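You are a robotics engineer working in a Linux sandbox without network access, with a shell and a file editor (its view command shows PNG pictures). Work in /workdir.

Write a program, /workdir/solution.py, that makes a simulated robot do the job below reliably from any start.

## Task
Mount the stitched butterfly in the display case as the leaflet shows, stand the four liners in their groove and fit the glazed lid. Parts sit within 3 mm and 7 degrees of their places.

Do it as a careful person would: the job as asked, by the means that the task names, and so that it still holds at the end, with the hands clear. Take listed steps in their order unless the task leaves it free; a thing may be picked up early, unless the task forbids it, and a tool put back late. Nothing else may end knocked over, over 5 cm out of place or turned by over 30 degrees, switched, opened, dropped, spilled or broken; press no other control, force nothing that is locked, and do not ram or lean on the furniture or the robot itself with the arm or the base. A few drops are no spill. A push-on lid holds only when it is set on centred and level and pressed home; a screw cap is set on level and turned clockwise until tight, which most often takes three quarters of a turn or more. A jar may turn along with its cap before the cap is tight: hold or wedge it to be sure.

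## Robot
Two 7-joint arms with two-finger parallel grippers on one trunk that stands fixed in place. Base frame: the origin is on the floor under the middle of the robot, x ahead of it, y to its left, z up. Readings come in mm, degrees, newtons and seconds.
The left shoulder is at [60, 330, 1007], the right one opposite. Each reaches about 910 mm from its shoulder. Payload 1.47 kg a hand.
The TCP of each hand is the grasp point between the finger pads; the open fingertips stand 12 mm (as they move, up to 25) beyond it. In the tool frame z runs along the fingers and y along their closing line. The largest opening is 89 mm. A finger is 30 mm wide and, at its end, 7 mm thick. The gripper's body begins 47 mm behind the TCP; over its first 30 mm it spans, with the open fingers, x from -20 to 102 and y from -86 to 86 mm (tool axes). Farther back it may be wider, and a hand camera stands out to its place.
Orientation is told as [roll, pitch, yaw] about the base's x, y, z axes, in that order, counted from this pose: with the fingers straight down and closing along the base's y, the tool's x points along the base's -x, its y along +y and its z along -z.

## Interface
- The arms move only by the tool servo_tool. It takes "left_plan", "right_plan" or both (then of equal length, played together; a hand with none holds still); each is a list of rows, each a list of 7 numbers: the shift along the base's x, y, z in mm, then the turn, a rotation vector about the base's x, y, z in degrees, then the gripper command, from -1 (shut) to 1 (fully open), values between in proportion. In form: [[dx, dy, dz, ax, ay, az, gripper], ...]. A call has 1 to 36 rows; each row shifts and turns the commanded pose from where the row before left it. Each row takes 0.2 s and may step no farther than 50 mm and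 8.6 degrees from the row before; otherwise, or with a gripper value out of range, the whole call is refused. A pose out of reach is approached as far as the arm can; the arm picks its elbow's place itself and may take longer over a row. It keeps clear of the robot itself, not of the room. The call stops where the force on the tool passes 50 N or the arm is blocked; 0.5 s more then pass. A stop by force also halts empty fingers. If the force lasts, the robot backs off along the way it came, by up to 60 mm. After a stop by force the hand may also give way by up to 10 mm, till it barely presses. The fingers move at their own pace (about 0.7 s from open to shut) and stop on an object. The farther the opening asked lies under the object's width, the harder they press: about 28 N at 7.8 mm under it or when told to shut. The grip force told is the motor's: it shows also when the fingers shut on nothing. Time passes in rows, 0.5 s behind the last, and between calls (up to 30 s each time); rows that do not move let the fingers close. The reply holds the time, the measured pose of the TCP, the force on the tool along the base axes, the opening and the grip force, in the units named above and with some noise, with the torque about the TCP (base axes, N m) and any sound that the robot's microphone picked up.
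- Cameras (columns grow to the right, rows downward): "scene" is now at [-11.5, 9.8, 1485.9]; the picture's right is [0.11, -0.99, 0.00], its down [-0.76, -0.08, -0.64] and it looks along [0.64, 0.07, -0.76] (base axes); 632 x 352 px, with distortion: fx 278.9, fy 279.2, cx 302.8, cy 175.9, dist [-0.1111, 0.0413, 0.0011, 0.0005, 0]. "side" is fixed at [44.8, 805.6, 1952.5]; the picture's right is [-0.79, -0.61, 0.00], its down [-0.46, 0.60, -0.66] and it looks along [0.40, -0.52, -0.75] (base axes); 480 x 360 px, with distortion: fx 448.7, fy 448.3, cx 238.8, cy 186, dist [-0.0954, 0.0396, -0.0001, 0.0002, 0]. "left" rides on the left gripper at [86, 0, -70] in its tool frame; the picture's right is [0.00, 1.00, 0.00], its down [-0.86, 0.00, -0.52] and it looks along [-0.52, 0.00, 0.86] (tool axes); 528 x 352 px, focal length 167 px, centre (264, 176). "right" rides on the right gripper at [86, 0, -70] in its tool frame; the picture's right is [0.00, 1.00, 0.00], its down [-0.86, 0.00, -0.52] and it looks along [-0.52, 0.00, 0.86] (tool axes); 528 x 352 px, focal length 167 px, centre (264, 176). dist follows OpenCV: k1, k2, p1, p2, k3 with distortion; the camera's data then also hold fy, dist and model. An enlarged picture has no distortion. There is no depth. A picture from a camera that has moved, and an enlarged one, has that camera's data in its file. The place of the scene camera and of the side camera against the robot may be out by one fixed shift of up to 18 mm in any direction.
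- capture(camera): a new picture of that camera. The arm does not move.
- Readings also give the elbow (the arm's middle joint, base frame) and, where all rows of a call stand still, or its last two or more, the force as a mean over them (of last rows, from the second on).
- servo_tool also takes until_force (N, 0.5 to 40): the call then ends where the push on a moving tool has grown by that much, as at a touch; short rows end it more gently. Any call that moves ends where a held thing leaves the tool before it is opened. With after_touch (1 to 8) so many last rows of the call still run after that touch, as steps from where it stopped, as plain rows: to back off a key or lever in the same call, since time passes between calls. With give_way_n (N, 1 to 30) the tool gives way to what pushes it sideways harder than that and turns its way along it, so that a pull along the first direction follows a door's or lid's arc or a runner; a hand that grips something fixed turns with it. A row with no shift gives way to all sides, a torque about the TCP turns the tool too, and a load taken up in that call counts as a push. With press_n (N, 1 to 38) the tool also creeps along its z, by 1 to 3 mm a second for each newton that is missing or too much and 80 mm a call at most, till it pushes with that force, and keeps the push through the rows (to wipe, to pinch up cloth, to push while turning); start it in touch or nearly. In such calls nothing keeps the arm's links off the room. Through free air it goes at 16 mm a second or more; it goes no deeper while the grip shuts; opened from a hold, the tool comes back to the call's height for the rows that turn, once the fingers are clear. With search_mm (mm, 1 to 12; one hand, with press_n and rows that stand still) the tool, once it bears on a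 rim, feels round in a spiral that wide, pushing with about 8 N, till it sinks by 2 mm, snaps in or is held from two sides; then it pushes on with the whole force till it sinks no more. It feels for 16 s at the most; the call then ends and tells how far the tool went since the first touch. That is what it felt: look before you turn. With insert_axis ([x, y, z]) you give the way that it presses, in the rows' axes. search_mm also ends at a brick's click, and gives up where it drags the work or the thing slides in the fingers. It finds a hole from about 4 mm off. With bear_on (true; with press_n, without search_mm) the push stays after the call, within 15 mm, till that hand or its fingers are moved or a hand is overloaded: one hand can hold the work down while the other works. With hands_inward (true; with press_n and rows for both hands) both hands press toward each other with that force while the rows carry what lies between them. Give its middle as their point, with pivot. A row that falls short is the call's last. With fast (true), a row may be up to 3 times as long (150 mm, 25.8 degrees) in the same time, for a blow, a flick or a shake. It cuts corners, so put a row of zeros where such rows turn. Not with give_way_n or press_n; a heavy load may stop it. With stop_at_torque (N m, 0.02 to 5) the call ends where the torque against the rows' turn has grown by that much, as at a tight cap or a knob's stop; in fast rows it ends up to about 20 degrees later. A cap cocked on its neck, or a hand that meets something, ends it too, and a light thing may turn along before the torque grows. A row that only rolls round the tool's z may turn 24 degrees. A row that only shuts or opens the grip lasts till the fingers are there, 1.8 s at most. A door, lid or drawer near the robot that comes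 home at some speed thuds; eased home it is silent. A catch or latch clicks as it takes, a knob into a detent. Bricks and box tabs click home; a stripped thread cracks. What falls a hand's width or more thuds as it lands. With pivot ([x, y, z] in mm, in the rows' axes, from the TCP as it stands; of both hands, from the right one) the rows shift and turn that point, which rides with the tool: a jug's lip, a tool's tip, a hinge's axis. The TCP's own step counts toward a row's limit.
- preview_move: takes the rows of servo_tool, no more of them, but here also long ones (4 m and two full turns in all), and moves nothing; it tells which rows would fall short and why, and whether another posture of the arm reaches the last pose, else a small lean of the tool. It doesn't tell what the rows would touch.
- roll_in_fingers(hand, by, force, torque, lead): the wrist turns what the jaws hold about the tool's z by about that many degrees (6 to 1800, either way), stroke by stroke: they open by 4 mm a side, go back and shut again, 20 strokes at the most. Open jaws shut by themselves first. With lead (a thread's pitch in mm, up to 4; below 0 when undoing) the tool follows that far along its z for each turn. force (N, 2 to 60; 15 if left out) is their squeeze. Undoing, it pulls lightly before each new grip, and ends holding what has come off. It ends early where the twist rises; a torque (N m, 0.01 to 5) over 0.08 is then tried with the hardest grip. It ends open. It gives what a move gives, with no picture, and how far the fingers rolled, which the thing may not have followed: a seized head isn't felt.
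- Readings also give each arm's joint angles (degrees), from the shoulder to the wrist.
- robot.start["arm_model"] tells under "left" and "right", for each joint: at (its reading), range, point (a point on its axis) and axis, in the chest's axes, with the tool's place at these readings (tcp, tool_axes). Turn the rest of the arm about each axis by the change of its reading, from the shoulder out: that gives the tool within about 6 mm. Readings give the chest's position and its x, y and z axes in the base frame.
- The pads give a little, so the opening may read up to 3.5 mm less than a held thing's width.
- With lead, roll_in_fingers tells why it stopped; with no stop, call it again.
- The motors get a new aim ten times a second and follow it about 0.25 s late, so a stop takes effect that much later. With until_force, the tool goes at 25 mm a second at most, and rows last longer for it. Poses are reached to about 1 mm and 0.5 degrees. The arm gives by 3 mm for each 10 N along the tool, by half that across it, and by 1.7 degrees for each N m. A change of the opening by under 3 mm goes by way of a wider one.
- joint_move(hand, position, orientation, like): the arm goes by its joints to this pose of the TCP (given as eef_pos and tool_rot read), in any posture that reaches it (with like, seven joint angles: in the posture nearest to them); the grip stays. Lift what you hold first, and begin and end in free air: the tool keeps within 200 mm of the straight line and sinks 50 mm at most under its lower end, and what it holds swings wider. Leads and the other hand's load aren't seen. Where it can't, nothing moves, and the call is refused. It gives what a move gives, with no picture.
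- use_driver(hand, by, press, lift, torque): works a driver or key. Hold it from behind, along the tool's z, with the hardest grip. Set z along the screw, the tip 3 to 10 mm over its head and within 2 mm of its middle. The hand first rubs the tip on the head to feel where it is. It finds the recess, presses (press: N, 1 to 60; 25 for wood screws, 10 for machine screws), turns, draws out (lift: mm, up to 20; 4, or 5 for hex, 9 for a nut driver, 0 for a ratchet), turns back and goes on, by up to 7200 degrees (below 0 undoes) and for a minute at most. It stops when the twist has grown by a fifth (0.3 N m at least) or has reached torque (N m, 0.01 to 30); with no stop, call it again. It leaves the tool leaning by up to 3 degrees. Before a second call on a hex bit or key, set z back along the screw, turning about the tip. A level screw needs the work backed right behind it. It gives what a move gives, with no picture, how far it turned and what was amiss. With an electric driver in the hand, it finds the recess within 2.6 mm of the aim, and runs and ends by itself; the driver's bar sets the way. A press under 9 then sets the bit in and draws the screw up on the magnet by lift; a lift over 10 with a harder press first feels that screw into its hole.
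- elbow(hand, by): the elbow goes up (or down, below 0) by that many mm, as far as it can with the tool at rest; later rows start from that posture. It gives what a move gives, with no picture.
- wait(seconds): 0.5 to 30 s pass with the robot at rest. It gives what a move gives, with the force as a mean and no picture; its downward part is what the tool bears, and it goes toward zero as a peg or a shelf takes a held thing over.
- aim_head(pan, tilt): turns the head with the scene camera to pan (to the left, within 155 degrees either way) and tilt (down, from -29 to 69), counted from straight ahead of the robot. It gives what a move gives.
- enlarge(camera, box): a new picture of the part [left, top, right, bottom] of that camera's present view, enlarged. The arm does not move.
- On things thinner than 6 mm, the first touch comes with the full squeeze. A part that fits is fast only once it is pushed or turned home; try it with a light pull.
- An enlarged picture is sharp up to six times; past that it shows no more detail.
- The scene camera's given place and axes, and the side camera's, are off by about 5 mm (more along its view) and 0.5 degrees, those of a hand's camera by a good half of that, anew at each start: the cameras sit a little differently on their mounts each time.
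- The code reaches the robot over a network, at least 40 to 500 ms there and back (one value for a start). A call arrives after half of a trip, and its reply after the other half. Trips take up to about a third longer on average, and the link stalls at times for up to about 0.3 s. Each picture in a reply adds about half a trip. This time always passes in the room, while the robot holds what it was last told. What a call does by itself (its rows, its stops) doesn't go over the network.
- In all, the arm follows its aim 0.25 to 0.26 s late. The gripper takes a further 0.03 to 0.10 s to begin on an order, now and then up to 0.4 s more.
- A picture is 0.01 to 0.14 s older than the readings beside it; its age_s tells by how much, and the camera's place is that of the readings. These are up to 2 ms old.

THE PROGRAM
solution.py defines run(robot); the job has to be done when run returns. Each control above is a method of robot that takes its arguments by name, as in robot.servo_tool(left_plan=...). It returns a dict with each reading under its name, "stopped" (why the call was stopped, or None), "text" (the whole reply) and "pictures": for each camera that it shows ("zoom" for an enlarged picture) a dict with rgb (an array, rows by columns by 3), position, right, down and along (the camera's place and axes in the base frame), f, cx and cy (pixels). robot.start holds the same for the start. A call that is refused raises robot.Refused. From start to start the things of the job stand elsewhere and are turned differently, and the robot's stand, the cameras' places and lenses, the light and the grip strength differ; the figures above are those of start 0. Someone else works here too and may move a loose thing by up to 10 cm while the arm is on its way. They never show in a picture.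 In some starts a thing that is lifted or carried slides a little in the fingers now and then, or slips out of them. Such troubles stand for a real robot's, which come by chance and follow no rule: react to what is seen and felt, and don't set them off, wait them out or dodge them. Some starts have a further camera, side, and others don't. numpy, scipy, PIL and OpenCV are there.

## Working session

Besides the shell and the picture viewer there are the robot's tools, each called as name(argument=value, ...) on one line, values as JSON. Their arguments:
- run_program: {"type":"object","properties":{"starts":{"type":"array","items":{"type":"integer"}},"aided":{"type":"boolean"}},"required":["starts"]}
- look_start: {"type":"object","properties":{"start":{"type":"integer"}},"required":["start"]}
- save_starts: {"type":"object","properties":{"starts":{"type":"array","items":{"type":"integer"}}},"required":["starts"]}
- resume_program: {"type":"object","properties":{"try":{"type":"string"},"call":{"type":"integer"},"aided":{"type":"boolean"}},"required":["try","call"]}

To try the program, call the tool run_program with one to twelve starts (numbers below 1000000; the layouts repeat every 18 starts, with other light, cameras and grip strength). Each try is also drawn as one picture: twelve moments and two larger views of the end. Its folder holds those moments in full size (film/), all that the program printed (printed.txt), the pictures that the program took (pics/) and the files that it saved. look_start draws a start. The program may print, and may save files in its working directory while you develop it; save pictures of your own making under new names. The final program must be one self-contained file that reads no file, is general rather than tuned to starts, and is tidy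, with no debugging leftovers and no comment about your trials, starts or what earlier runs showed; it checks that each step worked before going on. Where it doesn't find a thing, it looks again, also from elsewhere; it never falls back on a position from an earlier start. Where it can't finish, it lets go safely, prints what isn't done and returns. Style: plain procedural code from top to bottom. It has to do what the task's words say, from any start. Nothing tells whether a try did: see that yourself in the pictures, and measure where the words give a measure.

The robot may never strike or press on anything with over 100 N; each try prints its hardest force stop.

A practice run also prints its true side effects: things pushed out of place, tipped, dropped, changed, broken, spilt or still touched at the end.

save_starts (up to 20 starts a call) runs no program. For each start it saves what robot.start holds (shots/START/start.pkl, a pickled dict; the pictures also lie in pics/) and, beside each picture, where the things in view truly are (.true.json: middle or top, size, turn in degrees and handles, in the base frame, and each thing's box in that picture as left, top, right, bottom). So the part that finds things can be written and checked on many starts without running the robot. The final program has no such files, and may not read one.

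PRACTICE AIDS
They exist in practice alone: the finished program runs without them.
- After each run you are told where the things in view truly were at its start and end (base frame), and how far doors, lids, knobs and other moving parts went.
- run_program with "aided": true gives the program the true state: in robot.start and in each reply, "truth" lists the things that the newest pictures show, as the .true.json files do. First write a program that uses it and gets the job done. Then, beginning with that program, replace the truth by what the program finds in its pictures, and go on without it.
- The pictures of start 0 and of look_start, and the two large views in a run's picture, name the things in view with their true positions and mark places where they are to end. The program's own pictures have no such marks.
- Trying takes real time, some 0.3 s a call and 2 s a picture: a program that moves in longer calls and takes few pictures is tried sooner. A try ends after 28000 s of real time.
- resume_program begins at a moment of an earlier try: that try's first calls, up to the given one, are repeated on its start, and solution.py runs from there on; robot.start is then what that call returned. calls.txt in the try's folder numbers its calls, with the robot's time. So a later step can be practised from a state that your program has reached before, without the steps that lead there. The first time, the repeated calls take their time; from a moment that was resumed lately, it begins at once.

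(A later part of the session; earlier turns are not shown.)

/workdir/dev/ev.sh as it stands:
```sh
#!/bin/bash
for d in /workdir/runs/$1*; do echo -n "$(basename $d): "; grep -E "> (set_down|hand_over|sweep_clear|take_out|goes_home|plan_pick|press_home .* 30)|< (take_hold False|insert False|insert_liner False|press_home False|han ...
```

```bash
cd /workdir/dev; ./ev.sh 035; for d in ../runs/035*; do grep -hE "WEIGHT|< identify_body|< find_loose_liner" $d/log.txt | sed -E 's/ +/ /g; s/< identify_body//; s/< find_loose_liner \(.*,(.*)\)/lean \1/; s/WEIGHT//; s/ liner//; s/^\[([0-9]+)\]/\1/' | tr '\n' ';'; echo; done; grep -n -iE "50 N|passed|backed" ../runs/035_start407/log.txt | cut -c1-330
```

```text
035_start404: 75 take_hold False;81 plan_pick body;132 plan_pick far;182 plan_pick near;229 plan_pick Lliner;282 plan_pick Rliner;293 SLIP;294 insert False;295 set_down Rliner;306 plan_pick Rliner;
035_start407: 155 plan_pick body;167 insert False;168 set_down body;182 plan_pick body;236 plan_pick far;286 plan_pick near;335 plan_pick Lliner;351 insert False;352 set_down Lliner;366 plan_pick Lliner;414 plan_pick Rliner;
035_start409: 85 take_hold False;91 plan_pick body;149 plan_pick far;199 plan_pick near;248 plan_pick Lliner;298 plan_pick Rliner;
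035_start414: 77 plan_pick body;82 take_hold False;88 plan_pick body;92 take_hold False;98 plan_pick body;108 hand_over body;121 hand_over body;182 plan_pick far;230 plan_pick near;254 insert_liner False;292 plan_pick Lliner;339 plan_pick Rliner;
73  [body,(518.9,286.7,746.5|-89.5,0.0)] ;81  [body,(518.8,286.6,746.7|-89.4,0.0)] ;89  body True [0.2, -0.8, -0.3];132 lean 10.4 ;142  far True [-0.5, -0.5, -0.5];182 lean 7.6 ;191  near True [0.1, -1.1, -1.5];229 lean 9.7 ;238  left True [0.3, 0.1, 0.7];282 lean 6.1 ;291  right True [-0.9, -0.1, 0.1];306 lean 9.0 ;316  right True [0.3, -0.8, 0.1];
74  [body,(605.8,204.9,747.9|-89.8,0.0)] ;85  body True [-0.1, -0.8, -0.1];155  [body,(576.1,-65.7,746.9|-88.4,0.0)] ;163  body True [0.1, -0.2, -0.7];182  [body,(606.3,205.5,746.7|-89.4,0.0)] ;190  body True [-0.6, -0.4, 0.2];236 lean 10.6 ;245  far True [-0.1, -0.8, -0.6];286 lean 5.2 ;295  near True [-0.7, 0.4, -0.3];335 lean 9.8 ;344  left True [1.0, -1.2, -0.5];366 lean 6.4 ;376  left True [0.4, -0.8, 0.0];414 lean 5.9 ;423  right True [0.0, -1.0, -0.3];
83  [body,(572.8,40.3,739.9|70.4,0.0)] ;91  [body,(572.6,40.3,739.2|70.4,0.0)] ;102  body True [-0.7, 0.4, 0.7];149 lean 11.8 ;159  far True [0.9, 0.9, 0.9];199 lean 5.3 ;209  near True [-0.4, -0.2, 0.4];248 lean 10.0 ;258  left True [0.4, 0.1, -1.4];298 lean 5.6 ;308  right True [0.1, -0.6, 0.6];
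77  [body,(733.7,275.4,748.9|164.9,96.5)] ;88  [body,(733.4,275.2,743.9|164.6,88.3)] ;98  [body,(733.2,275.3,744.4|164.9,87.3)] ;106  body True [0.5, 0.0, 0.0];182 lean 10.5 ;192  far True [-1.1, -0.5, -0.8];230 lean 6.0 ;239  near True [0.6, 0.3, -0.7];292 lean 6.3 ;301  left True [-0.7, -0.4, 0.5];339 lean 6.0 ;348  right True [0.0, 0.6, -0.3];
251:[147]      . l 17 [ -1.7  -0.6 -30.3] g0 {'until_force': 15} (595.0,-62.5,805.2|-86.5,0.5) F [0.8, 0.3, 2.9] M [0.01, -0.01, 0.01] w 5.6 0.2 J [31, 49, 7, 71, -6, 60, 43] stops so far: 1, the hardest at 50 N stopped in row 8 (left hand): the force on the tool passed its limit at 50 N (the readings are from after the stop); t
253:[148]     . l 3 [ 0.  0. 35.] g0  (594.4,-62.1,839.7|-86.5,0.4) F [0.3, -0.6, -0.4] M [-0.02, 0.01, 0.04] w 0.1 22.8 J [31, 46, 8, 70, -6, 63, 43] stops so far: 1, the hardest at 50 N
264:[150]     . l 5 [-59.1  24.  127.7] g89  (536.0,-36.8,966.6|-89.7,18.1) F [-0.4, 0.1, 0.3] M [0.01, -0.01, 0.01] w 88.9 0.2 J [36, 15, 5, 101, -17, 50, 51] stops so far: 1, the hardest at 50 N
266:[152]      . l 13 [  29.1   45.3 -132.8] g89  (563.7,6.3,834.1|-172.7,14.2) F [0.6, 0.7, -0.3] M [0.0, 0.01, 0.01] w 88.9 0.1 J [7, 30, 24, 105, 0, 38, -53] stops so far: 1, the hardest at 50 N
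267:[154]      . l 4 [ 10.4 -67.9  12.6] g89  (574.0,-60.8,847.0|-172.6,3.6) F [-0.9, -0.6, 0.1] M [0.0, -0.04, 0.02] w 88.9 0.1 J [22, 40, 18, 81, -11, 57, -39] stops so far: 1, the hardest at 50 N
273:[156]      . l 12 [ 2.1 -4.9  3.2] g19  (576.4,-65.3,849.6|-88.6,0.3) F [-0.7, 0.9, 0.0] M [0.03, 0.0, -0.03] w 18.7 0.0 J [36, 42, 1, 76, -1, 61, 39] stops so far: 1, the hardest at 50 N
274:[157]      . l 6 [ -0.3  -0.4 -29.4] g19  (576.4,-66.2,819.7|-88.2,0.2) F [0.0, -0.2, 0.4] M [-0.02, -0.01, -0.01] w 18.7 0.0 J [36, 44, 1, 77, -1, 58, 40] stops so far: 1, the hardest at 50 N
275:[158]      . l 8 [ -0.3   0.5 -24.5] g19 {'until_force': 5} (576.4,-65.5,796.3|-88.2,0.2) F [0.7, 0.6, -0.6] M [0.01, 0.03, 0.0] w 18.7 0.1 J [36, 46, 1, 77, -1, 56, 39] stops so far: 1, the hardest at 50 N
276:[159]      . l 3 [0. 0. 0.] g1  (576.4,-65.6,796.5|-88.7,0.2) F [-0.3, -0.6, -0.2] M [-0.03, -0.01, -0.01] w 10.2 27.8 J [36, 46, 1, 77, -1, 56, 39] stops so far: 1, the hardest at 50 N
279:[160]      . l 5 [ 0.  0. 14.] g1  (576.0,-66.8,809.9|-88.7,0.2) F [0.2, 0.2, 0.2] M [0.03, -0.02, 0.0] w 10.2 27.5 J [36, 45, 1, 77, -1, 57, 39] stops so far: 1, the hardest at 50 N
281:[162]      . l 1 [0. 0. 0.] g1  (576.0,-66.6,809.7|-88.7,0.2) F [0.1, 0.2, 0.5] M [0.0, -0.02, 0.0] w 10.2 27.8 J [36, 45, 1, 77, -1, 57, 39] stops so far: 1, the hardest at 50 N
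285:[164]     . l 4 [ 0.  0. 50.] g1  (576.6,-65.8,860.8|-88.7,0.3) F [0.3, 0.0, 0.0] M [0.02, -0.01, 0.0] w 10.2 27.7 J [36, 41, 2, 74, -1, 63, 39] stops so far: 1, the hardest at 50 N
290:[165]       . l 3 [  4.9   2.3 -31.2] g1  (581.2,-63.3,829.4|-88.7,0.1) F [0.1, -0.1, -0.4] M [0.0, -0.01, 0.03] w 10.2 28.1 J [35, 44, 1, 76, -1, 59, 39] stops so far: 1, the hardest at 50 N
291:[166]       . l 1 [0. 0. 0.] g1  (581.1,-63.2,829.4|-88.7,0.1) F [0.0, -0.2, 0.3] M [-0.01, 0.01, 0.0] w 10.2 27.5 J [35, 44, 1, 75, -1, 59, 39] stops so far: 1, the hardest at 50 N
301:[168]    . l 2 [ 0.  0. 20.] g1  (580.9,-63.5,849.8|-88.7,0.1) F [0.3, 0.6, 0.2] M [0.02, 0.02, 0.0] w 10.2 28.0 J [35, 42, 1, 74, -1, 62, 39] stops so far: 1, the hardest at 50 N
303:[169]     . l 1 [0. 0. 0.] g1  (580.9,-63.4,849.3|-88.7,0.1) F [0.5, -0.3, -0.4] M [-0.02, 0.02, -0.01] w 10.2 27.6 J [35, 42, 1, 74, -1, 62, 39] stops so far: 1, the hardest at 50 N
304:[170]     . l 2 [0. 0. 0.] g1  (580.9,-63.4,849.4|-88.7,0.1) F [-0.3, 0.7, 0.8] M [0.02, -0.01, -0.01] w 10.2 27.5 J [35, 42, 1, 74, -1, 62, 39] stops so far: 1, the hardest at 50 N
305:[171]     . l 15 [ 25.2 268.3  -9.8] g1  (605.9,205.8,837.9|-89.8,0.3) F [0.8, -0.7, 0.1] M [0.01, -0.01, 0.03] w 10.2 27.6 J [14, 25, -2, 104, 1, 49, 12] stops so far: 1, the hardest at 50 N
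306:[172]     . l 13 [  0.   0. -52.] g1 {'until_force': 4} (606.6,205.2,796.3|-89.7,0.3) F [-0.5, 0.7, 0.9] M [-0.01, 0.03, 0.01] w 10.2 28.0 J [14, 29, -1, 105, 1, 44, 12] stops so far: 1, the hardest at 50 N stopped in row 12 (left hand): TOUCH
307:[173]     . l 3 [0. 0. 0.] g18  (606.6,205.2,796.3|-89.7,0.3) F [-0.5, -0.1, -0.5] M [-0.01, 0.02, -0.01] w 18.1 0.1 J [14, 29, -1, 105, 1, 44, 12] stops so far: 1, the hardest at 50 N
308:[174]     . l 6 [ 0.2  0.  45. ] g18  (606.1,205.2,841.8|-89.7,0.3) F [-0.5, -0.1, 0.0] M [-0.01, 0.01, 0.01] w 18.1 0.0 J [14, 25, -2, 104, 1, 50, 12] stops so far: 1, the hardest at 50 N
310:[175]     . l 8 [ -91.9 -268.1   75.6] g89  (513.8,-63.7,917.4|-89.9,18.0) F [1.0, -0.6, -0.6] M [0.04, -0.03, 0.02] w 88.9 0.0 J [42, 18, 1, 105, -18, 44, 56] stops so far: 1, the hardest at 50 N
315:[177]     . l 8 [ 32.  268.9  50. ] g89  (544.4,206.4,966.3|-90.0,18.1) F [0.8, 0.0, -0.7] M [-0.02, 0.0, -0.03] w 88.9 0.0 J [24, -5, -8, 128, -9, 39, 22] stops so far: 1, the hardest at 50 N
317:[179]      . l 10 [  21.    63.3 -132.5] g89  (567.2,270.1,834.3|-147.9,14.1) F [0.4, 0.0, -0.9] M [0.01, -0.01, -0.04] w 88.9 0.1 J [14, 14, -10, 125, 25, 35, -74] stops so far: 1, the hardest at 50 N
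318:[181]      . l 4 [ 35.8 -60.3  12.4] g89  (603.7,209.6,848.3|-148.2,3.8) F [-0.2, -0.1, 0.4] M [0.01, 0.01, 0.0] w 88.9 0.0 J [26, 23, -15, 108, 11, 46, -54] stops so far: 1, the hardest at 50 N
324:[183]      . l 9 [ 2.6 -4.1  1.7] g19  (605.7,204.5,848.2|-89.2,0.4) F [0.4, 0.3, -0.7] M [0.01, 0.05, -0.01] w 18.3 0.0 J [34, 26, -24, 104, 14, 51, 4] stops so far: 1, the hardest at 50 N
325:[184]      . l 6 [  0.6   1.  -28.2] g19  (607.1,205.9,820.0|-89.3,0.1) F [-0.9, -0.2, 0.3] M [-0.01, 0.01, 0.0] w 18.3 0.1 J [33, 29, -23, 105, 15, 48, 3] stops so far: 1, the hardest at 50 N
326:[185]      . l 8 [ -0.8  -0.4 -25. ] g19 {'until_force': 5} (605.8,205.3,794.4|-89.8,0.1) F [0.1, -0.1, -0.3] M [-0.01, -0.03, 0.0] w 18.3 0.0 J [33, 32, -22, 106, 16, 45, 2] stops so far: 1, the hardest at 50 N
327:[186]      . l 3 [0. 0. 0.] g1  (605.8,205.3,794.4|-89.8,0.1) F [-0.3, 0.5, -0.6] M [-0.03, 0.0, 0.02] w 10.2 28.2 J [33, 32, -22, 106, 16, 45, 2] stops so far: 1, the hardest at 50 N
330:[187]      . l 5 [ 0.  0. 14.] g1  (605.6,205.5,808.2|-89.8,0.1) F [-0.1, 0.2, 0.0] M [0.02, -0.03, -0.03] w 10.2 28.0 J [33, 30, -23, 105, 15, 46, 2] stops so far: 1, the hardest at 50 N
332:[189]      . l 1 [0. 0. 0.] g1  (605.7,205.5,808.2|-89.8,0.1) F [-0.1, 0.5, 0.3] M [0.01, -0.02, -0.02] w 10.2 27.7 J [33, 30, -23, 105, 15, 46, 2] stops so far: 1, the hardest at 50 N
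336:[191]     . l 4 [ 0.  0. 50.] g1  (605.2,204.8,858.1|-89.7,0.1) F [-0.3, 0.1, -0.2] M [0.04, 0.01, -0.02] w 10.2 27.6 J [35, 25, -26, 104, 13, 53, 4] stops so far: 1, the hardest at 50 N
341:[192]       . l 16 [ -42.5 -270.7  -30.4] g1  (563.4,-65.0,827.7|-88.3,0.1) F [-0.9, -1.6, 0.8] M [-0.01, 0.0, -0.03] w 10.2 27.8 J [51, 43, -18, 80, 14, 59, 31] stops so far: 1, the hardest at 50 N
342:[193]       . l 1 [0. 0. 0.] g1  (563.5,-64.9,828.0|-88.3,0.1) F [-0.1, -0.7, -0.1] M [0.01, 0.03, -0.01] w 10.2 28.3 J [51, 42, -18, 80, 14, 59, 31] stops so far: 1, the hardest at 50 N
345:[195]       . l 2 [ -1.   -1.3 -18.3] g1  (563.7,-65.3,809.8|-88.3,0.1) F [1.1, -0.4, 0.3] M [0.02, 0.0, -0.01] w 10.2 27.7 J [51, 44, -18, 81, 15, 56, 31] stops so far: 1, the hardest at 50 N
346:[196]       . l 1 [0. 0. 0.] g1  (563.7,-65.3,809.8|-88.3,0.1) F [0.3, -0.9, 0.1] M [0.01, 0.02, 0.0] w 10.2 28.3 J [51, 44, -18, 81, 15, 57, 31] stops so far: 1, the hardest at 50 N
350:[198]      . l 3 [-1.4 -0.9 -0.1] g1  (562.5,-66.7,809.7|-88.3,0.5) F [-0.1, -0.1, 0.1] M [-0.02, 0.01, 0.02] w 10.2 27.6 J [51, 44, -17, 81, 15, 56, 31] stops so far: 1, the hardest at 50 N
351:[199]      . l 10 [  0.   0. -20.] g1 {'until_force': 8} (561.7,-67.1,802.3|-88.3,0.4) F [-0.4, 0.9, 1.1] M [0.02, 0.0, -0.01] w 10.2 27.7 J [51, 44, -17, 81, 15, 55, 31] stops so far: 1, the hardest at 50 N stopped in row 7 (left hand): TOUCH
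352:[200]      . l 1 [0. 0. 0.] g1  (560.7,-67.0,802.2|-88.3,0.4) F [-0.4, -1.1, 0.7] M [-0.02, -0.01, -0.02] w 10.2 27.7 J [51, 44, -17, 82, 15, 55, 31] stops so far: 1, the hardest at 50 N
356:[202]      . l 1 [0. 0. 3.] g1  (560.8,-67.1,805.5|-88.3,0.4) F [-0.1, 0.6, -0.3] M [-0.01, 0.01, -0.03] w 10.2 28.2 J [51, 44, -17, 82, 15, 55, 31] stops so far: 1, the hardest at 50 N
358:[203]     . l 4 [15.1  1.6 -1.3] g1  (577.1,-66.3,804.2|-88.3,0.4) F [0.0, 0.4, 0.7] M [0.01, 0.02, 0.0] w 10.2 27.5 J [49, 46, -17, 77, 15, 57, 30] stops so far: 1, the hardest at 50 N
359:[204]     . l 3 [-1.2  0.8 -0. ] g1  (575.3,-65.5,804.0|-88.3,0.4) F [-0.4, -0.3, 0.4] M [-0.01, 0.01, -0.04] w 10.2 28.0 J [49, 46, -17, 78, 15, 57, 30] stops so far: 1, the hardest at 50 N
360:[205]     . l 3 [ 0.6 -0.   0.2] g1  (575.5,-64.5,803.9|-88.3,0.4) F [0.0, -0.5, -0.8] M [0.04, -0.02, 0.0] w 10.2 27.8 J [49, 46, -17, 78, 15, 57, 30] stops so far: 1, the hardest at 50 N
361:[206]     . l 3 [ 0.4 -1.   0.3] g1  (575.4,-65.6,803.8|-88.3,0.4) F [0.9, -0.1, -0.6] M [0.03, -0.03, -0.02] w 10.2 27.6 J [49, 46, -17, 78, 15, 57, 30] stops so far: 1, the hardest at 50 N
362:[207]     . l 3 [0.5 0.1 0.4] g1  (576.1,-65.6,804.6|-88.3,0.4) F [-0.4, 0.2, 0.1] M [0.01, -0.01, -0.02] w 10.2 28.1 J [49, 46, -17, 77, 15, 57, 30] stops so far: 1, the hardest at 50 N
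363:[208]     . l 7 [ 0.   0.  -9.9] g1 {'until_force': 20} (577.0,-66.1,800.4|-88.3,0.4) F [-3.9, 1.6, 8.6] M [0.11, 0.12, -0.01] w 10.2 28.1 J [49, 47, -17, 77, 15, 57, 30] stops so far: 1, the hardest at 50 N
364:[209]     . l 5 [0. 0. 0.] g1 {'press_n': 12, 'search_mm': 2} (578.6,-66.4,794.2|-89.1,0.3) F [-0.8, -0.7, 7.5] M [0.01, -0.05, 0.0] w 10.2 28.4 J [48, 47, -15, 77, 13, 56, 30] stops so far: 1, the hardest at 50 N
365:[210]     . l 1 [0. 0. 0.] g1  (578.6,-66.4,794.2|-89.2,0.3) F [0.6, -0.4, 7.6] M [0.05, -0.03, -0.02] w 10.2 27.7 J [48, 47, -15, 77, 13, 56, 30] stops so far: 1, the hardest at 50 N
367:[211]    . l 3 [0. 0. 0.] g15  (578.6,-66.4,794.2|-89.2,0.3) F [-0.4, 0.4, 0.0] M [0.0, 0.01, 0.01] w 14.9 0.0 J [48, 47, -15, 77, 13, 56, 30] stops so far: 1, the hardest at 50 N
368:[212]    . l 5 [ 0.  0. 35.] g15  (577.6,-65.6,824.3|-88.4,0.4) F [-0.4, -0.1, 0.9] M [-0.02, 0.01, -0.01] w 14.9 0.0 J [48, 45, -15, 76, 13, 60, 31] stops so far: 1, the hardest at 50 N
371:[213]      . l 2 [-1.3 -0.3 -8.7] g0  (577.3,-65.9,815.9|-88.3,0.2) F [-0.4, 0.4, 0.4] M [0.0, 0.02, -0.02] w 0.1 22.6 J [48, 46, -15, 76, 13, 59, 32] stops so far: 1, the hardest at 50 N
372:[214]      . l 15 [ -1.    0.  -27.8] g0 {'until_force': 15} (576.6,-66.2,804.4|-88.2,0.1) F [-0.4, -0.8, 1.0] M [0.0, 0.0, -0.01] w 0.1 22.5 J [48, 46, -15, 77, 13, 57, 32] stops so far: 1, the hardest at 50 N stopped in row 12 (left hand): TOUCH
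374:[215]     . l 3 [ 0.  0. 35.] g0  (576.6,-64.5,839.4|-88.2,0.1) F [-0.5, -0.2, -0.9] M [-0.03, -0.04, 0.03] w 0.1 22.4 J [48, 43, -15, 76, 12, 61, 32] stops so far: 1, the hardest at 50 N
390:[219]    . l 3 [ 0.   0.  70.6] g0  (577.4,-65.5,910.7|-88.2,0.2) F [-0.4, 0.3, -0.1] M [0.01, 0.04, 0.02] w 0.1 22.0 J [47, 40, -16, 70, 10, 70, 33] stops so far: 1, the hardest at 50 N
392:[221]    . r 7 [ 170.1  166.7 -102.6] g89  (526.9,-272.8,915.2|-90.2,17.9) F [-0.3, 0.1, 0.4] M [0.01, 0.03, 0.01] w 88.4 0.0 J [-13, -6, 21, 139, 0, 29, 8] stops so far: 1, the hardest at 50 N
396:[223]    . r 16 [137.5   0.8 -98. ] g19  (666.9,-269.3,819.5|1.1,0.2) F [-0.6, 0.7, -0.5] M [-0.02, 0.0, 0.0] w 18.4 0.1 J [-11, 38, 20, 90, -15, 54, -76] stops so far: 1, the hardest at 50 N
398:[225]    . r 3 [-2.1 -4.4 -6.3] g19  (665.3,-274.7,812.5|1.5,0.5) F [-0.4, -0.2, 0.2] M [0.0, -0.03, 0.0] w 18.4 0.1 J [-11, 38, 20, 91, -15, 53, -76] stops so far: 1, the hardest at 50 N
399:[226]    . r 5 [ -0.6   1.  -15.3] g19 {'until_force': 5} (664.6,-274.4,797.0|1.2,0.6) F [0.1, -0.9, -0.1] M [-0.04, -0.01, -0.01] w 18.4 0.1 J [-10, 39, 20, 91, -16, 52, -76] stops so far: 1, the hardest at 50 N
400:[227]    . r 3 [0. 0. 0.] g0  (664.6,-274.4,797.0|1.2,0.6) F [0.1, 0.1, 0.6] M [0.01, 0.0, -0.03] w 5.9 27.9 J [-10, 39, 20, 91, -16, 52, -75] stops so far: 1, the hardest at 50 N
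402:[228]   . r 10 [8.4 0.2 0.7] g0  (672.5,-274.5,798.4|1.1,10.7) F [0.5, 0.9, 0.6] M [-0.01, 0.01, 0.04] w 5.9 27.4 J [-7, 49, 19, 72, -14, 70, -78] stops so far: 1, the hardest at 50 N
403:[229]   . r 3 [0. 0. 0.] g16  (672.6,-274.4,798.7|1.1,10.7) F [0.2, 0.1, 0.4] M [-0.02, 0.01, 0.02] w 16.0 0.2 J [-7, 49, 19, 72, -14, 70, -78] stops so far: 1, the hardest at 50 N
404:[230]   . r 7 [ 8.4  0.3 44.2] g16  (681.8,-273.4,842.3|1.1,10.7) F [-1.4, -0.3, 0.0] M [-0.02, 0.05, 0.04] w 16.0 0.1 J [-6, 48, 19, 66, -14, 77, -78] stops so far: 1, the hardest at 50 N
408:[231]     . r 16 [-104.     1.6   43. ] g89  (578.0,-273.3,886.3|-89.8,20.0) F [-0.2, -0.3, 0.3] M [0.0, -0.02, -0.01] w 88.7 0.0 J [-3, 5, 10, 132, -7, 22, 12] stops so far: 1, the hardest at 50 N
410:[233]     . r 4 [75.9  1.5 18.3] g89  (651.4,-270.5,904.7|-90.1,4.0) F [0.5, 0.1, -0.2] M [-0.02, -0.03, -0.02] w 88.7 0.0 J [-2, 24, 10, 96, -5, 55, 9] stops so far: 1, the hardest at 50 N
411:[235]     . r 10 [  9.2 -11.4  -0.1] g89  (662.6,-282.0,904.7|-20.0,3.9) F [-0.2, -0.9, -0.5] M [0.01, 0.02, -0.02] w 88.7 0.1 J [-16, 29, 24, 90, -9, 60, -60] stops so far: 1, the hardest at 50 N
< truncated lines 74-154 >
..., 88] stops so far: 1, the hardest at 50 N
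617:[346]       . r 18 [-14.8 299.7 -31.2] g0  (579.4,22.6,833.1|-87.9,0.4) F [-0.2, -0.1, 0.4] M [0.03, -0.01, 0.01] w 5.8 26.6 J [29, 38, 6, 85, -4, 56, 34] stops so far: 1, the hardest at 50 N
618:[347]       . r 1 [0. 0. 0.] g0  (579.5,22.4,833.2|-87.9,0.4) F [0.7, 0.1, -0.6] M [0.0, 0.0, 0.02] w 5.8 27.1 J [29, 38, 6, 85, -4, 56, 34] stops so far: 1, the hardest at 50 N
626:[349]      . r 10 [  0.   0. -20.] g0 {'until_force': 8} (580.1,23.2,825.2|-88.0,0.4) F [-0.7, -0.1, 0.7] M [0.0, 0.01, 0.01] w 5.8 27.5 J [29, 39, 6, 85, -4, 55, 34] stops so far: 1, the hardest at 50 N stopped in row 8 (right hand): TOUCH
627:[350]      . r 1 [0. 0. 0.] g0  (579.4,23.4,825.7|-88.0,0.3) F [-1.1, -1.1, 2.1] M [0.01, -0.07, -0.04] w 5.8 27.2 J [29, 39, 6, 85, -4, 55, 34] stops so far: 1, the hardest at 50 N
632:[352]    . r 2 [ 0.  0. 20.] g0  (579.0,23.0,844.4|-88.0,0.4) F [-0.1, -0.4, -0.5] M [0.02, 0.0, 0.02] w 5.8 26.9 J [29, 37, 6, 84, -4, 58, 34] stops so far: 1, the hardest at 50 N
634:[353]     . r 1 [0. 0. 0.] g0  (579.2,23.0,844.2|-88.0,0.4) F [-0.2, 0.2, 1.1] M [0.02, 0.03, 0.01] w 5.8 27.7 J [29, 37, 6, 84, -4, 58, 34] stops so far: 1, the hardest at 50 N
635:[354]     . r 2 [0. 0. 0.] g0  (579.5,23.4,845.3|-88.0,0.3) F [0.3, 0.0, 0.3] M [0.0, 0.01, 0.02] w 5.8 27.2 J [29, 37, 5, 84, -4, 58, 35] stops so far: 1, the hardest at 50 N
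636:[355]     . r 16 [  13.4 -297.9   -2.2] g0  (593.4,-275.3,844.9|-177.5,0.1) F [-0.3, 0.1, -0.9] M [-0.01, -0.02, -0.01] w 5.8 26.9 J [19, 21, -15, 111, 7, 48, 88] stops so far: 1, the hardest at 50 N
637:[356]     . r 13 [  0.   0. -52.] g0 {'until_force': 4} (593.6,-275.6,798.4|-177.5,0.1) F [0.7, 0.1, 1.1] M [-0.06, -0.05, 0.01] w 5.8 27.2 J [19, 26, -14, 112, 9, 42, 86] stops so far: 1, the hardest at 50 N stopped in row 13 (right hand): TOUCH
638:[357]     . r 3 [0. 0. 0.] g14  (593.6,-275.6,798.4|-177.5,0.1) F [0.1, -0.4, -0.6] M [-0.01, -0.02, 0.0] w 14.1 0.1 J [19, 26, -14, 112, 9, 42, 86] stops so far: 1, the hardest at 50 N
639:[358]     . r 6 [-0.1 -0.1 45. ] g14  (594.0,-275.6,844.3|-177.5,0.1) F [0.1, 0.0, 0.8] M [0.01, -0.01, -0.02] w 14.1 0.0 J [19, 21, -15, 110, 7, 48, 88] stops so far: 1, the hardest at 50 N
641:[359]     . r 15 [-91.1 208.6  73.1] g89  (503.0,-66.1,916.6|-90.2,18.0) F [-0.1, 0.3, 0.4] M [0.04, 0.02, -0.04] w 88.9 0.0 J [34, 3, 0, 127, -16, 36, 46] stops so far: 1, the hardest at 50 N
646:[361]     . r 6 [   3.2 -207.9  -31.3] g89  (505.0,-274.4,884.2|-90.0,19.7) F [1.1, 0.5, 0.9] M [-0.01, 0.0, -0.03] w 88.9 0.1 J [21, -7, -15, 147, -11, 20, 17] stops so far: 1, the hardest at 50 N
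647:[363]     . r 3 [77.3  0.4 20.4] g89  (579.0,-274.8,903.5|-90.0,4.0) F [-0.1, 0.2, -0.4] M [-0.01, -0.02, 0.0] w 88.9 0.0 J [22, 11, -16, 115, 3, 49, 3] stops so far: 1, the hardest at 50 N
648:[365]     . r 10 [10.1 -9.2  1.1] g89  (591.9,-283.2,905.8|-19.9,4.3) F [-0.8, -0.8, -0.7] M [0.01, 0.02, -0.01] w 88.9 0.0 J [11, 14, -8, 109, 7, 54, -71] stops so far: 1, the hardest at 50 N
659:[367]      . r 22 [ 10.2   7.8 -53.4] g15  (603.3,-274.7,853.2|-177.1,6.4) F [-0.1, 0.2, 1.2] M [0.0, 0.01, 0.0] w 14.8 0.2 J [30, 29, -29, 99, 15, 61, 82] stops so far: 1, the hardest at 50 N
660:[368]      . r 6 [ -4.5  -0.9 -30.7] g15  (599.2,-276.3,822.5|-177.1,6.4) F [-0.2, -0.1, 0.2] M [0.03, -0.01, -0.01] w 14.8 0.0 J [31, 31, -30, 102, 18, 57, 80] stops so far: 1, the hardest at 50 N
661:[369]      . r 8 [ -3.2   0.5 -24.8] g15 {'until_force': 5} (594.6,-275.0,798.2|-177.5,6.4) F [-0.2, 0.3, -0.1] M [0.01, -0.02, -0.05] w 14.8 0.0 J [31, 33, -29, 104, 19, 54, 80] stops so far: 1, the hardest at 50 N
662:[370]      . r 2 [ 1.4 -0.8 -0.5] g15 {'until_force': 4} (595.4,-275.9,796.8|-177.0,6.4) F [0.3, 0.6, 0.5] M [-0.02, 0.01, 0.0] w 14.8 0.0 J [31, 33, -29, 104, 19, 54, 79] stops so far: 1, the hardest at 50 N
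663:[371]      . r 3 [0. 0. 0.] g0  (595.6,-276.0,797.0|-177.0,6.4) F [-0.5, 0.7, 0.2] M [0.0, 0.01, 0.02] w 6.0 27.2 J [31, 33, -29, 103, 19, 54, 79] stops so far: 1, the hardest at 50 N
666:[372]      . r 6 [-5.8 -0.4  0.8] g0 {'until_force': 8} (590.5,-276.6,798.5|-177.0,0.1) F [0.0, 0.1, -0.1] M [0.01, 0.0, 0.04] w 6.0 27.6 J [33, 28, -30, 112, 20, 44, 79] stops so far: 1, the hardest at 50 N
667:[373]      . r 5 [ 0.  0. 14.] g0  (589.5,-276.1,812.6|-177.0,0.1) F [0.2, -0.5, -0.1] M [0.0, 0.0, 0.01] w 6.0 27.1 J [34, 27, -30, 112, 18, 45, 79] stops so far: 1, the hardest at 50 N
669:[375]      . r 1 [0. 0. 0.] g0  (589.7,-276.2,812.6|-177.0,0.1) F [0.5, 0.5, -0.6] M [0.0, 0.01, 0.03] w 6.0 27.2 J [34, 27, -30, 112, 18, 45, 79] stops so far: 1, the hardest at 50 N
673:[377]     . r 4 [ 0.  0. 50.] g0  (589.3,-276.8,863.0|-177.0,0.2) F [1.2, 0.1, -0.5] M [-0.01, 0.03, 0.0] w 6.0 26.6 J [36, 21, -33, 110, 14, 51, 82] stops so far: 1, the hardest at 50 N
678:[378]       . r 18 [-10.6 300.6 -31. ] g0  (579.3,23.1,831.6|-88.2,0.1) F [0.1, 0.3, 0.2] M [0.0, 0.01, 0.0] w 6.0 27.3 J [41, 39, -9, 84, 7, 56, 28] stops so far: 1, the hardest at 50 N
679:[379]       . r 1 [0. 0. 0.] g0  (579.4,23.0,831.5|-88.2,0.1) F [-1.2, 0.2, 0.9] M [0.01, 0.01, -0.01] w 6.0 27.1 J [41, 39, -9, 84, 7, 56, 28] stops so far: 1, the hardest at 50 N
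687:[381]      . r 10 [  0.   0. -20.] g0 {'until_force': 8} (579.8,25.2,824.3|-88.2,0.0) F [0.2, 0.2, 0.7] M [-0.01, -0.03, 0.02] w 6.0 26.9 J [41, 39, -9, 84, 7, 56, 28] stops so far: 1, the hardest at 50 N stopped in row 8 (right hand): TOUCH
688:[382]      . r 1 [0. 0. 0.] g0  (579.9,25.2,824.3|-88.2,0.0) F [-0.5, -0.1, 0.5] M [-0.02, 0.0, 0.01] w 6.0 27.5 J [41, 39, -9, 84, 7, 56, 28] stops so far: 1, the hardest at 50 N
696:[385]      . r 1 [ 0.  0. 13.] g0  (579.7,24.5,836.2|-88.3,0.1) F [-0.1, 0.2, -0.7] M [-0.01, 0.03, -0.03] w 6.0 27.4 J [41, 38, -9, 84, 7, 57, 28] stops so far: 1, the hardest at 50 N
699:[386]      . r 4 [  0.5 -10.9   3.5] g0  (579.8,13.9,839.9|-87.9,3.1) F [-0.2, -0.6, -0.3] M [0.01, 0.0, 0.01] w 6.0 27.1 J [39, 39, -8, 82, 8, 61, 26] stops so far: 1, the hardest at 50 N
700:[387]      . r 25 [  1.1   1.9 -30.6] g0 {'until_force': 5} (582.5,15.3,809.6|-88.0,0.1) F [-0.5, -1.3, 0.8] M [-0.04, -0.03, -0.04] w 6.0 26.8 J [40, 40, -9, 86, 7, 54, 27] stops so far: 1, the hardest at 50 N
701:[388]      . r 12 [  0.    0.  -16.8] g0 {'until_force': 20} (582.4,15.8,796.9|-87.9,0.1) F [-2.1, -1.2, 5.8] M [-0.04, -0.04, -0.03] w 6.0 27.5 J [40, 41, -9, 86, 7, 52, 27] stops so far: 1, the hardest at 50 N
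703:[389]     . r 1 [0. 0. 0.] g0  (582.4,15.8,796.9|-87.9,0.1) F [-2.3, -1.1, 3.8] M [-0.04, -0.04, -0.03] w 6.0 27.3 J [40, 41, -9, 86, 7, 52, 27] stops so far: 1, the hardest at 50 N
705:[390]    . r 3 [0. 0. 0.] g11  (582.3,15.8,797.0|-88.0,0.1) F [1.1, 0.7, 0.3] M [0.01, -0.01, -0.01] w 10.8 0.1 J [40, 41, -9, 86, 7, 52, 27] stops so far: 1, the hardest at 50 N
706:[391]    . r 5 [ 0.  0. 35.] g11  (581.9,15.2,828.3|-88.0,0.2) F [-0.1, -0.1, 0.0] M [0.0, 0.01, 0.04] w 10.8 0.1 J [40, 38, -9, 86, 6, 55, 27] stops so far: 1, the hardest at 50 N
709:[392]      . r 2 [ -1.8  -0.6 -11.2] g0  (580.0,15.2,817.3|-88.0,0.4) F [-0.4, 0.0, 0.0] M [0.04, -0.03, -0.01] w 0.2 23.1 J [40, 39, -8, 86, 7, 54, 27] stops so far: 1, the hardest at 50 N
710:[393]      . r 15 [  0.1  -0.6 -27.7] g0 {'until_force': 15} (580.8,15.2,806.2|-87.7,0.2) F [-0.4, -0.1, 1.8] M [0.02, 0.03, 0.0] w 0.2 22.2 J [40, 40, -8, 87, 7, 52, 27] stops so far: 1, the hardest at 50 N stopped in row 12 (right hand): TOUCH
712:[394]     . r 3 [ 0.  0. 35.] g0  (580.6,14.6,840.4|-87.7,0.1) F [-0.5, 0.7, 0.7] M [0.01, 0.0, -0.04] w 0.2 22.1 J [40, 37, -9, 85, 6, 57, 27] stops so far: 1, the hardest at 50 N
729:[398]    . r 8 [ -49.6 -287.9   77. ] g89  (530.2,-272.2,919.6|-89.9,17.8) F [-0.1, -0.1, -0.8] M [0.0, 0.05, 0.05] w 89.0 0.1 J [29, -6, -21, 138, -9, 30, 14] stops so far: 1, the hardest at 50 N
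733:[400]    . r 16 [  25.5   -5.2 -102.4] g19  (555.2,-276.9,815.2|3.3,0.3) F [-0.2, 0.3, 0.3] M [-0.01, 0.01, 0.0] w 18.6 0.1 J [27, 18, -21, 121, 10, 41, -94] stops so far: 1, the hardest at 50 N
735:[402]    . r 5 [-8.6  0.1 -2.6] g19  (546.5,-277.3,813.1|3.3,8.4) F [-0.7, -0.7, -0.1] M [0.0, -0.01, -0.02] w 18.6 0.0 J [28, 14, -21, 131, 9, 27, -94] stops so far: 1, the hardest at 50 N
736:[403]    . r 6 [  2.5   0.7 -16.3] g19 {'until_force': 5} (548.3,-277.8,796.0|3.3,8.8) F [0.6, -0.8, -0.3] M [0.03, 0.01, 0.01] w 18.6 0.1 J [27, 16, -20, 131, 12, 24, -95] stops so far: 1, the hardest at 50 N
737:[404]    . r 2 [0.7 1.2 0.8] g19 {'until_force': 4} (549.6,-276.9,797.0|3.3,8.8) F [-0.5, -1.5, -0.5] M [0.02, 0.0, 0.04] w 18.6 0.0 J [27, 16, -20, 131, 11, 24, -95] stops so far: 1, the hardest at 50 N
738:[405]    . r 3 [0. 0. 0.] g0  (549.4,-276.9,797.1|3.3,8.3) F [-1.5, 0.5, 0.2] M [-0.01, 0.02, -0.01] w 5.9 27.6 J [27, 16, -20, 131, 11, 25, -95] stops so far: 1, the hardest at 50 N
740:[406]   . r 10 [-8.8 -0.5 -0.6] g0  (540.7,-278.1,796.2|3.5,18.7) F [-1.0, 0.6, 0.9] M [-0.02, 0.15, 0.01] w 5.9 26.6 J [26, 13, -17, 141, 14, 7, -98] stops so far: 1, the hardest at 50 N
741:[407]   . r 3 [0. 0. 0.] g16  (540.6,-278.1,796.2|3.5,19.2) F [0.1, 0.1, -0.4] M [0.01, 0.02, 0.03] w 16.0 0.0 J [26, 13, -17, 141, 15, 6, -98] stops so far: 1, the hardest at 50 N
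742:[408]   . r 7 [-14.8  -0.8  42.5] g16  (525.6,-277.3,837.6|3.5,19.2) F [0.2, 0.0, -0.4] M [0.0, 0.03, 0.04] w 16.0 0.1 J [32, 3, -25, 144, 1, 12, -87] stops so far: 1, the hardest at 50 N
746:[409]     . r 18 [-56.5   0.1  47.7] g89  (469.3,-278.6,885.8|-89.8,20.0) F [-0.3, 0.4, -0.5] M [0.01, -0.02, 0.01] w 88.7 0.0 J [24, -15, -18, 153, -17, 21, 21] stops so far: 1, the hardest at 50 N
748:[411]     . r 4 [75.9  1.4 18.8] g89  (544.5,-278.2,904.9|-90.2,4.1) F [-0.7, -0.1, -0.2] M [-0.01, -0.02, -0.05] w 88.7 0.1 J [28, 5, -22, 123, 2, 48, 4] stops so far: 1, the hardest at 50 N
749:[413]     . r 10 [ 7.4 -9.1 -0.3] g89  (553.1,-287.0,904.6|-20.0,4.2) F [0.4, 0.4, 0.2] M [0.0, -0.01, 0.01] w 88.7 0.0 J [20, 7, -17, 119, 7, 51, -71] stops so far: 1, the hardest at 50 N
759:[415]      . r 5 [-11.8   9.3 -51.1] g15  (541.3,-276.3,854.1|3.7,5.5) F [1.1, 0.4, -0.7] M [0.0, -0.02, -0.02] w 15.3 0.0 J [21, 8, -15, 128, 2, 37, -88] stops so far: 1, the hardest at 50 N
760:[416]      . r 6 [  3.1  -1.4 -30.5] g15  (544.3,-278.1,822.8|3.6,6.0) F [-0.4, -1.0, -0.1] M [0.01, 0.03, -0.02] w 15.3 0.0 J [20, 12, -14, 129, 4, 32, -90] stops so far: 1, the hardest at 50 N
761:[417]      . r 8 [  2.7   0.4 -24. ] g15 {'until_force': 5} (547.7,-277.4,798.6|4.0,6.1) F [-0.4, -0.1, -0.1] M [-0.04, 0.03, -0.01] w 15.3 0.1 J [19, 16, -13, 129, 6, 28, -92] stops so far: 1, the hardest at 50 N
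762:[418]      . r 3 [0. 0. 0.] g0  (547.0,-277.4,799.0|3.9,6.1) F [-1.1, -0.3, 0.6] M [0.03, 0.02, -0.09] w 5.7 27.3 J [19, 16, -13, 129, 6, 28, -92] stops so far: 1, the hardest at 50 N
765:[419]      . r 5 [5.6 0.2 0.8] g0 {'until_force': 8} (553.4,-277.2,799.6|3.8,0.1) F [-0.5, 0.1, -0.1] M [-0.02, 0.03, -0.02] w 5.7 26.7 J [21, 20, -15, 122, 8, 39, -93] stops so far: 1, the hardest at 50 N
766:[420]      . r 5 [ 0.  0. 14.] g0  (553.1,-276.9,814.0|3.9,0.1) F [-0.2, 0.4, 0.0] M [0.02, 0.01, 0.03] w 5.7 26.8 J [21, 18, -15, 121, 7, 40, -93] stops so far: 1, the hardest at 50 N
768:[422]      . r 1 [0. 0. 0.] g0  (553.0,-276.8,813.8|3.9,0.1) F [0.3, -0.2, -0.2] M [0.02, 0.0, -0.02] w 5.7 27.2 J [21, 18, -15, 121, 7, 40, -93] stops so far: 1, the hardest at 50 N
772:[424]     . r 4 [ 0.  0. 50.] g0  (553.3,-276.6,863.6|3.9,0.1) F [0.0, 0.8, 0.3] M [-0.01, -0.01, 0.01] w 5.7 27.3 J [21, 12, -16, 119, 4, 48, -91] stops so far: 1, the hardest at 50 N
777:[425]       . r 14 [ 34.2 120.8 -30.7] g0  (587.6,-155.6,835.0|-88.1,0.1) F [-0.4, 0.4, -0.7] M [-0.02, 0.01, 0.0] w 5.7 27.3 J [39, 27, -23, 106, 14, 49, 7] stops so far: 1, the hardest at 50 N
778:[426]       . r 1 [0. 0. 0.] g0  (587.6,-155.8,835.1|-88.1,0.1) F [-0.3, 0.2, 0.0] M [0.06, 0.06, 0.01] w 5.7 26.9 J [39, 27, -23, 106, 14, 49, 6] stops so far: 1, the hardest at 50 N
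786:[428]      . r 3 [-0.4  0.5 -2.2] g0  (586.7,-155.7,831.7|-88.1,0.1) F [-0.4, -0.6, 0.4] M [0.0, 0.01, 0.0] w 5.7 27.6 J [39, 27, -23, 106, 14, 49, 6] stops so far: 1, the hardest at 50 N
787:[429]      . r 10 [  0.   0. -20.] g0 {'until_force': 8} (588.5,-155.1,826.5|-88.1,0.1) F [-0.3, -0.3, 1.0] M [0.02, 0.07, 0.01] w 5.7 27.3 J [39, 28, -23, 106, 14, 48, 6] stops so far: 1, the hardest at 50 N stopped in row 6 (right hand): TOUCH
788:[430]      . r 1 [0. 0. 0.] g0  (587.3,-154.8,826.4|-88.1,0.1) F [0.4, 0.4, 0.3] M [0.0, 0.04, -0.02] w 5.7 26.7 J [39, 27, -23, 106, 14, 48, 6] stops so far: 1, the hardest at 50 N
796:[433]      . r 1 [ 0.  0. 13.] g0  (586.6,-154.7,839.1|-88.1,0.1) F [-1.2, -0.6, -0.2] M [-0.01, 0.0, 0.02] w 5.7 27.5 J [39, 26, -23, 106, 13, 49, 7] stops so far: 1, the hardest at 50 N
799:[434]      . r 4 [0.9 9.4 2.7] g0  (588.2,-146.0,841.4|-88.1,3.4) F [-0.2, -0.1, 1.1] M [0.01, 0.0, -0.01] w 5.7 27.1 J [38, 29, -22, 100, 14, 56, 7] stops so far: 1, the hardest at 50 N
800:[435]      . r 3 [-0.7  0.7  0.4] g0  (586.9,-145.0,841.3|-88.1,2.9) F [-0.1, 0.3, 0.2] M [0.0, -0.01, 0.01] w 5.7 27.6 J [38, 28, -22, 101, 14, 55, 7] stops so far: 1, the hardest at 50 N
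801:[436]      . r 24 [  1.3  -2.5 -29.9] g0 {'until_force': 5} (588.6,-147.3,812.7|-88.3,0.0) F [0.0, 1.1, 0.7] M [0.08, -0.03, 0.1] w 5.7 27.6 J [39, 29, -22, 105, 14, 47, 7] stops so far: 1, the hardest at 50 N
802:[437]      . r 12 [  0.    0.  -17.8] g0 {'until_force': 20} (590.2,-147.6,799.0|-88.3,0.2) F [-3.3, -1.0, 8.0] M [-0.03, 0.11, 0.05] w 5.7 27.1 J [38, 31, -21, 105, 15, 45, 7] stops so far: 1, the hardest at 50 N
804:[438]     . r 1 [0. 0. 0.] g0  (590.3,-147.6,799.0|-88.3,0.2) F [-3.1, -1.8, 6.8] M [-0.07, 0.1, 0.04] w 5.7 26.9 J [38, 31, -21, 105, 15, 45, 7] stops so far: 1, the hardest at 50 N
806:[439]    . r 3 [0. 0. 0.] g11  (590.1,-147.7,799.1|-88.3,0.2) F [-0.1, 0.2, -0.3] M [-0.01, -0.01, -0.03] w 11.0 0.0 J [38, 31, -21, 105, 15, 45, 7] stops so far: 1, the hardest at 50 N
807:[440]    . r 5 [ 0.  0. 35.] g11  (589.8,-148.3,829.5|-88.4,0.2) F [0.0, -0.8, 0.1] M [-0.02, -0.02, 0.01] w 11.0 0.1 J [39, 28, -22, 105, 13, 49, 8] stops so far: 1, the hardest at 50 N
810:[441]      . r 2 [ -3.2   1.2 -12.4] g0  (586.0,-147.3,817.3|-88.3,0.3) F [0.4, 0.4, -1.1] M [0.03, -0.03, 0.01] w 0.0 22.8 J [38, 28, -21, 106, 14, 47, 7] stops so far: 1, the hardest at 50 N
811:[442]      . r 15 [  0.6   0.2 -27.7] g0 {'until_force': 15} (586.8,-146.6,806.2|-88.3,0.1) F [0.4, 0.5, 0.8] M [0.06, 0.03, 0.02] w 0.0 22.3 J [38, 30, -21, 106, 14, 46, 7] stops so far: 1, the hardest at 50 N stopped in row 11 (right hand): TOUCH
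813:[443]     . r 3 [ 0.  0. 35.] g0  (585.6,-147.3,839.2|-88.4,0.1) F [-0.4, 0.0, -0.1] M [-0.02, 0.02, 0.01] w 0.0 22.9 J [39, 26, -22, 105, 12, 50, 9] stops so far: 1, the hardest at 50 N
```

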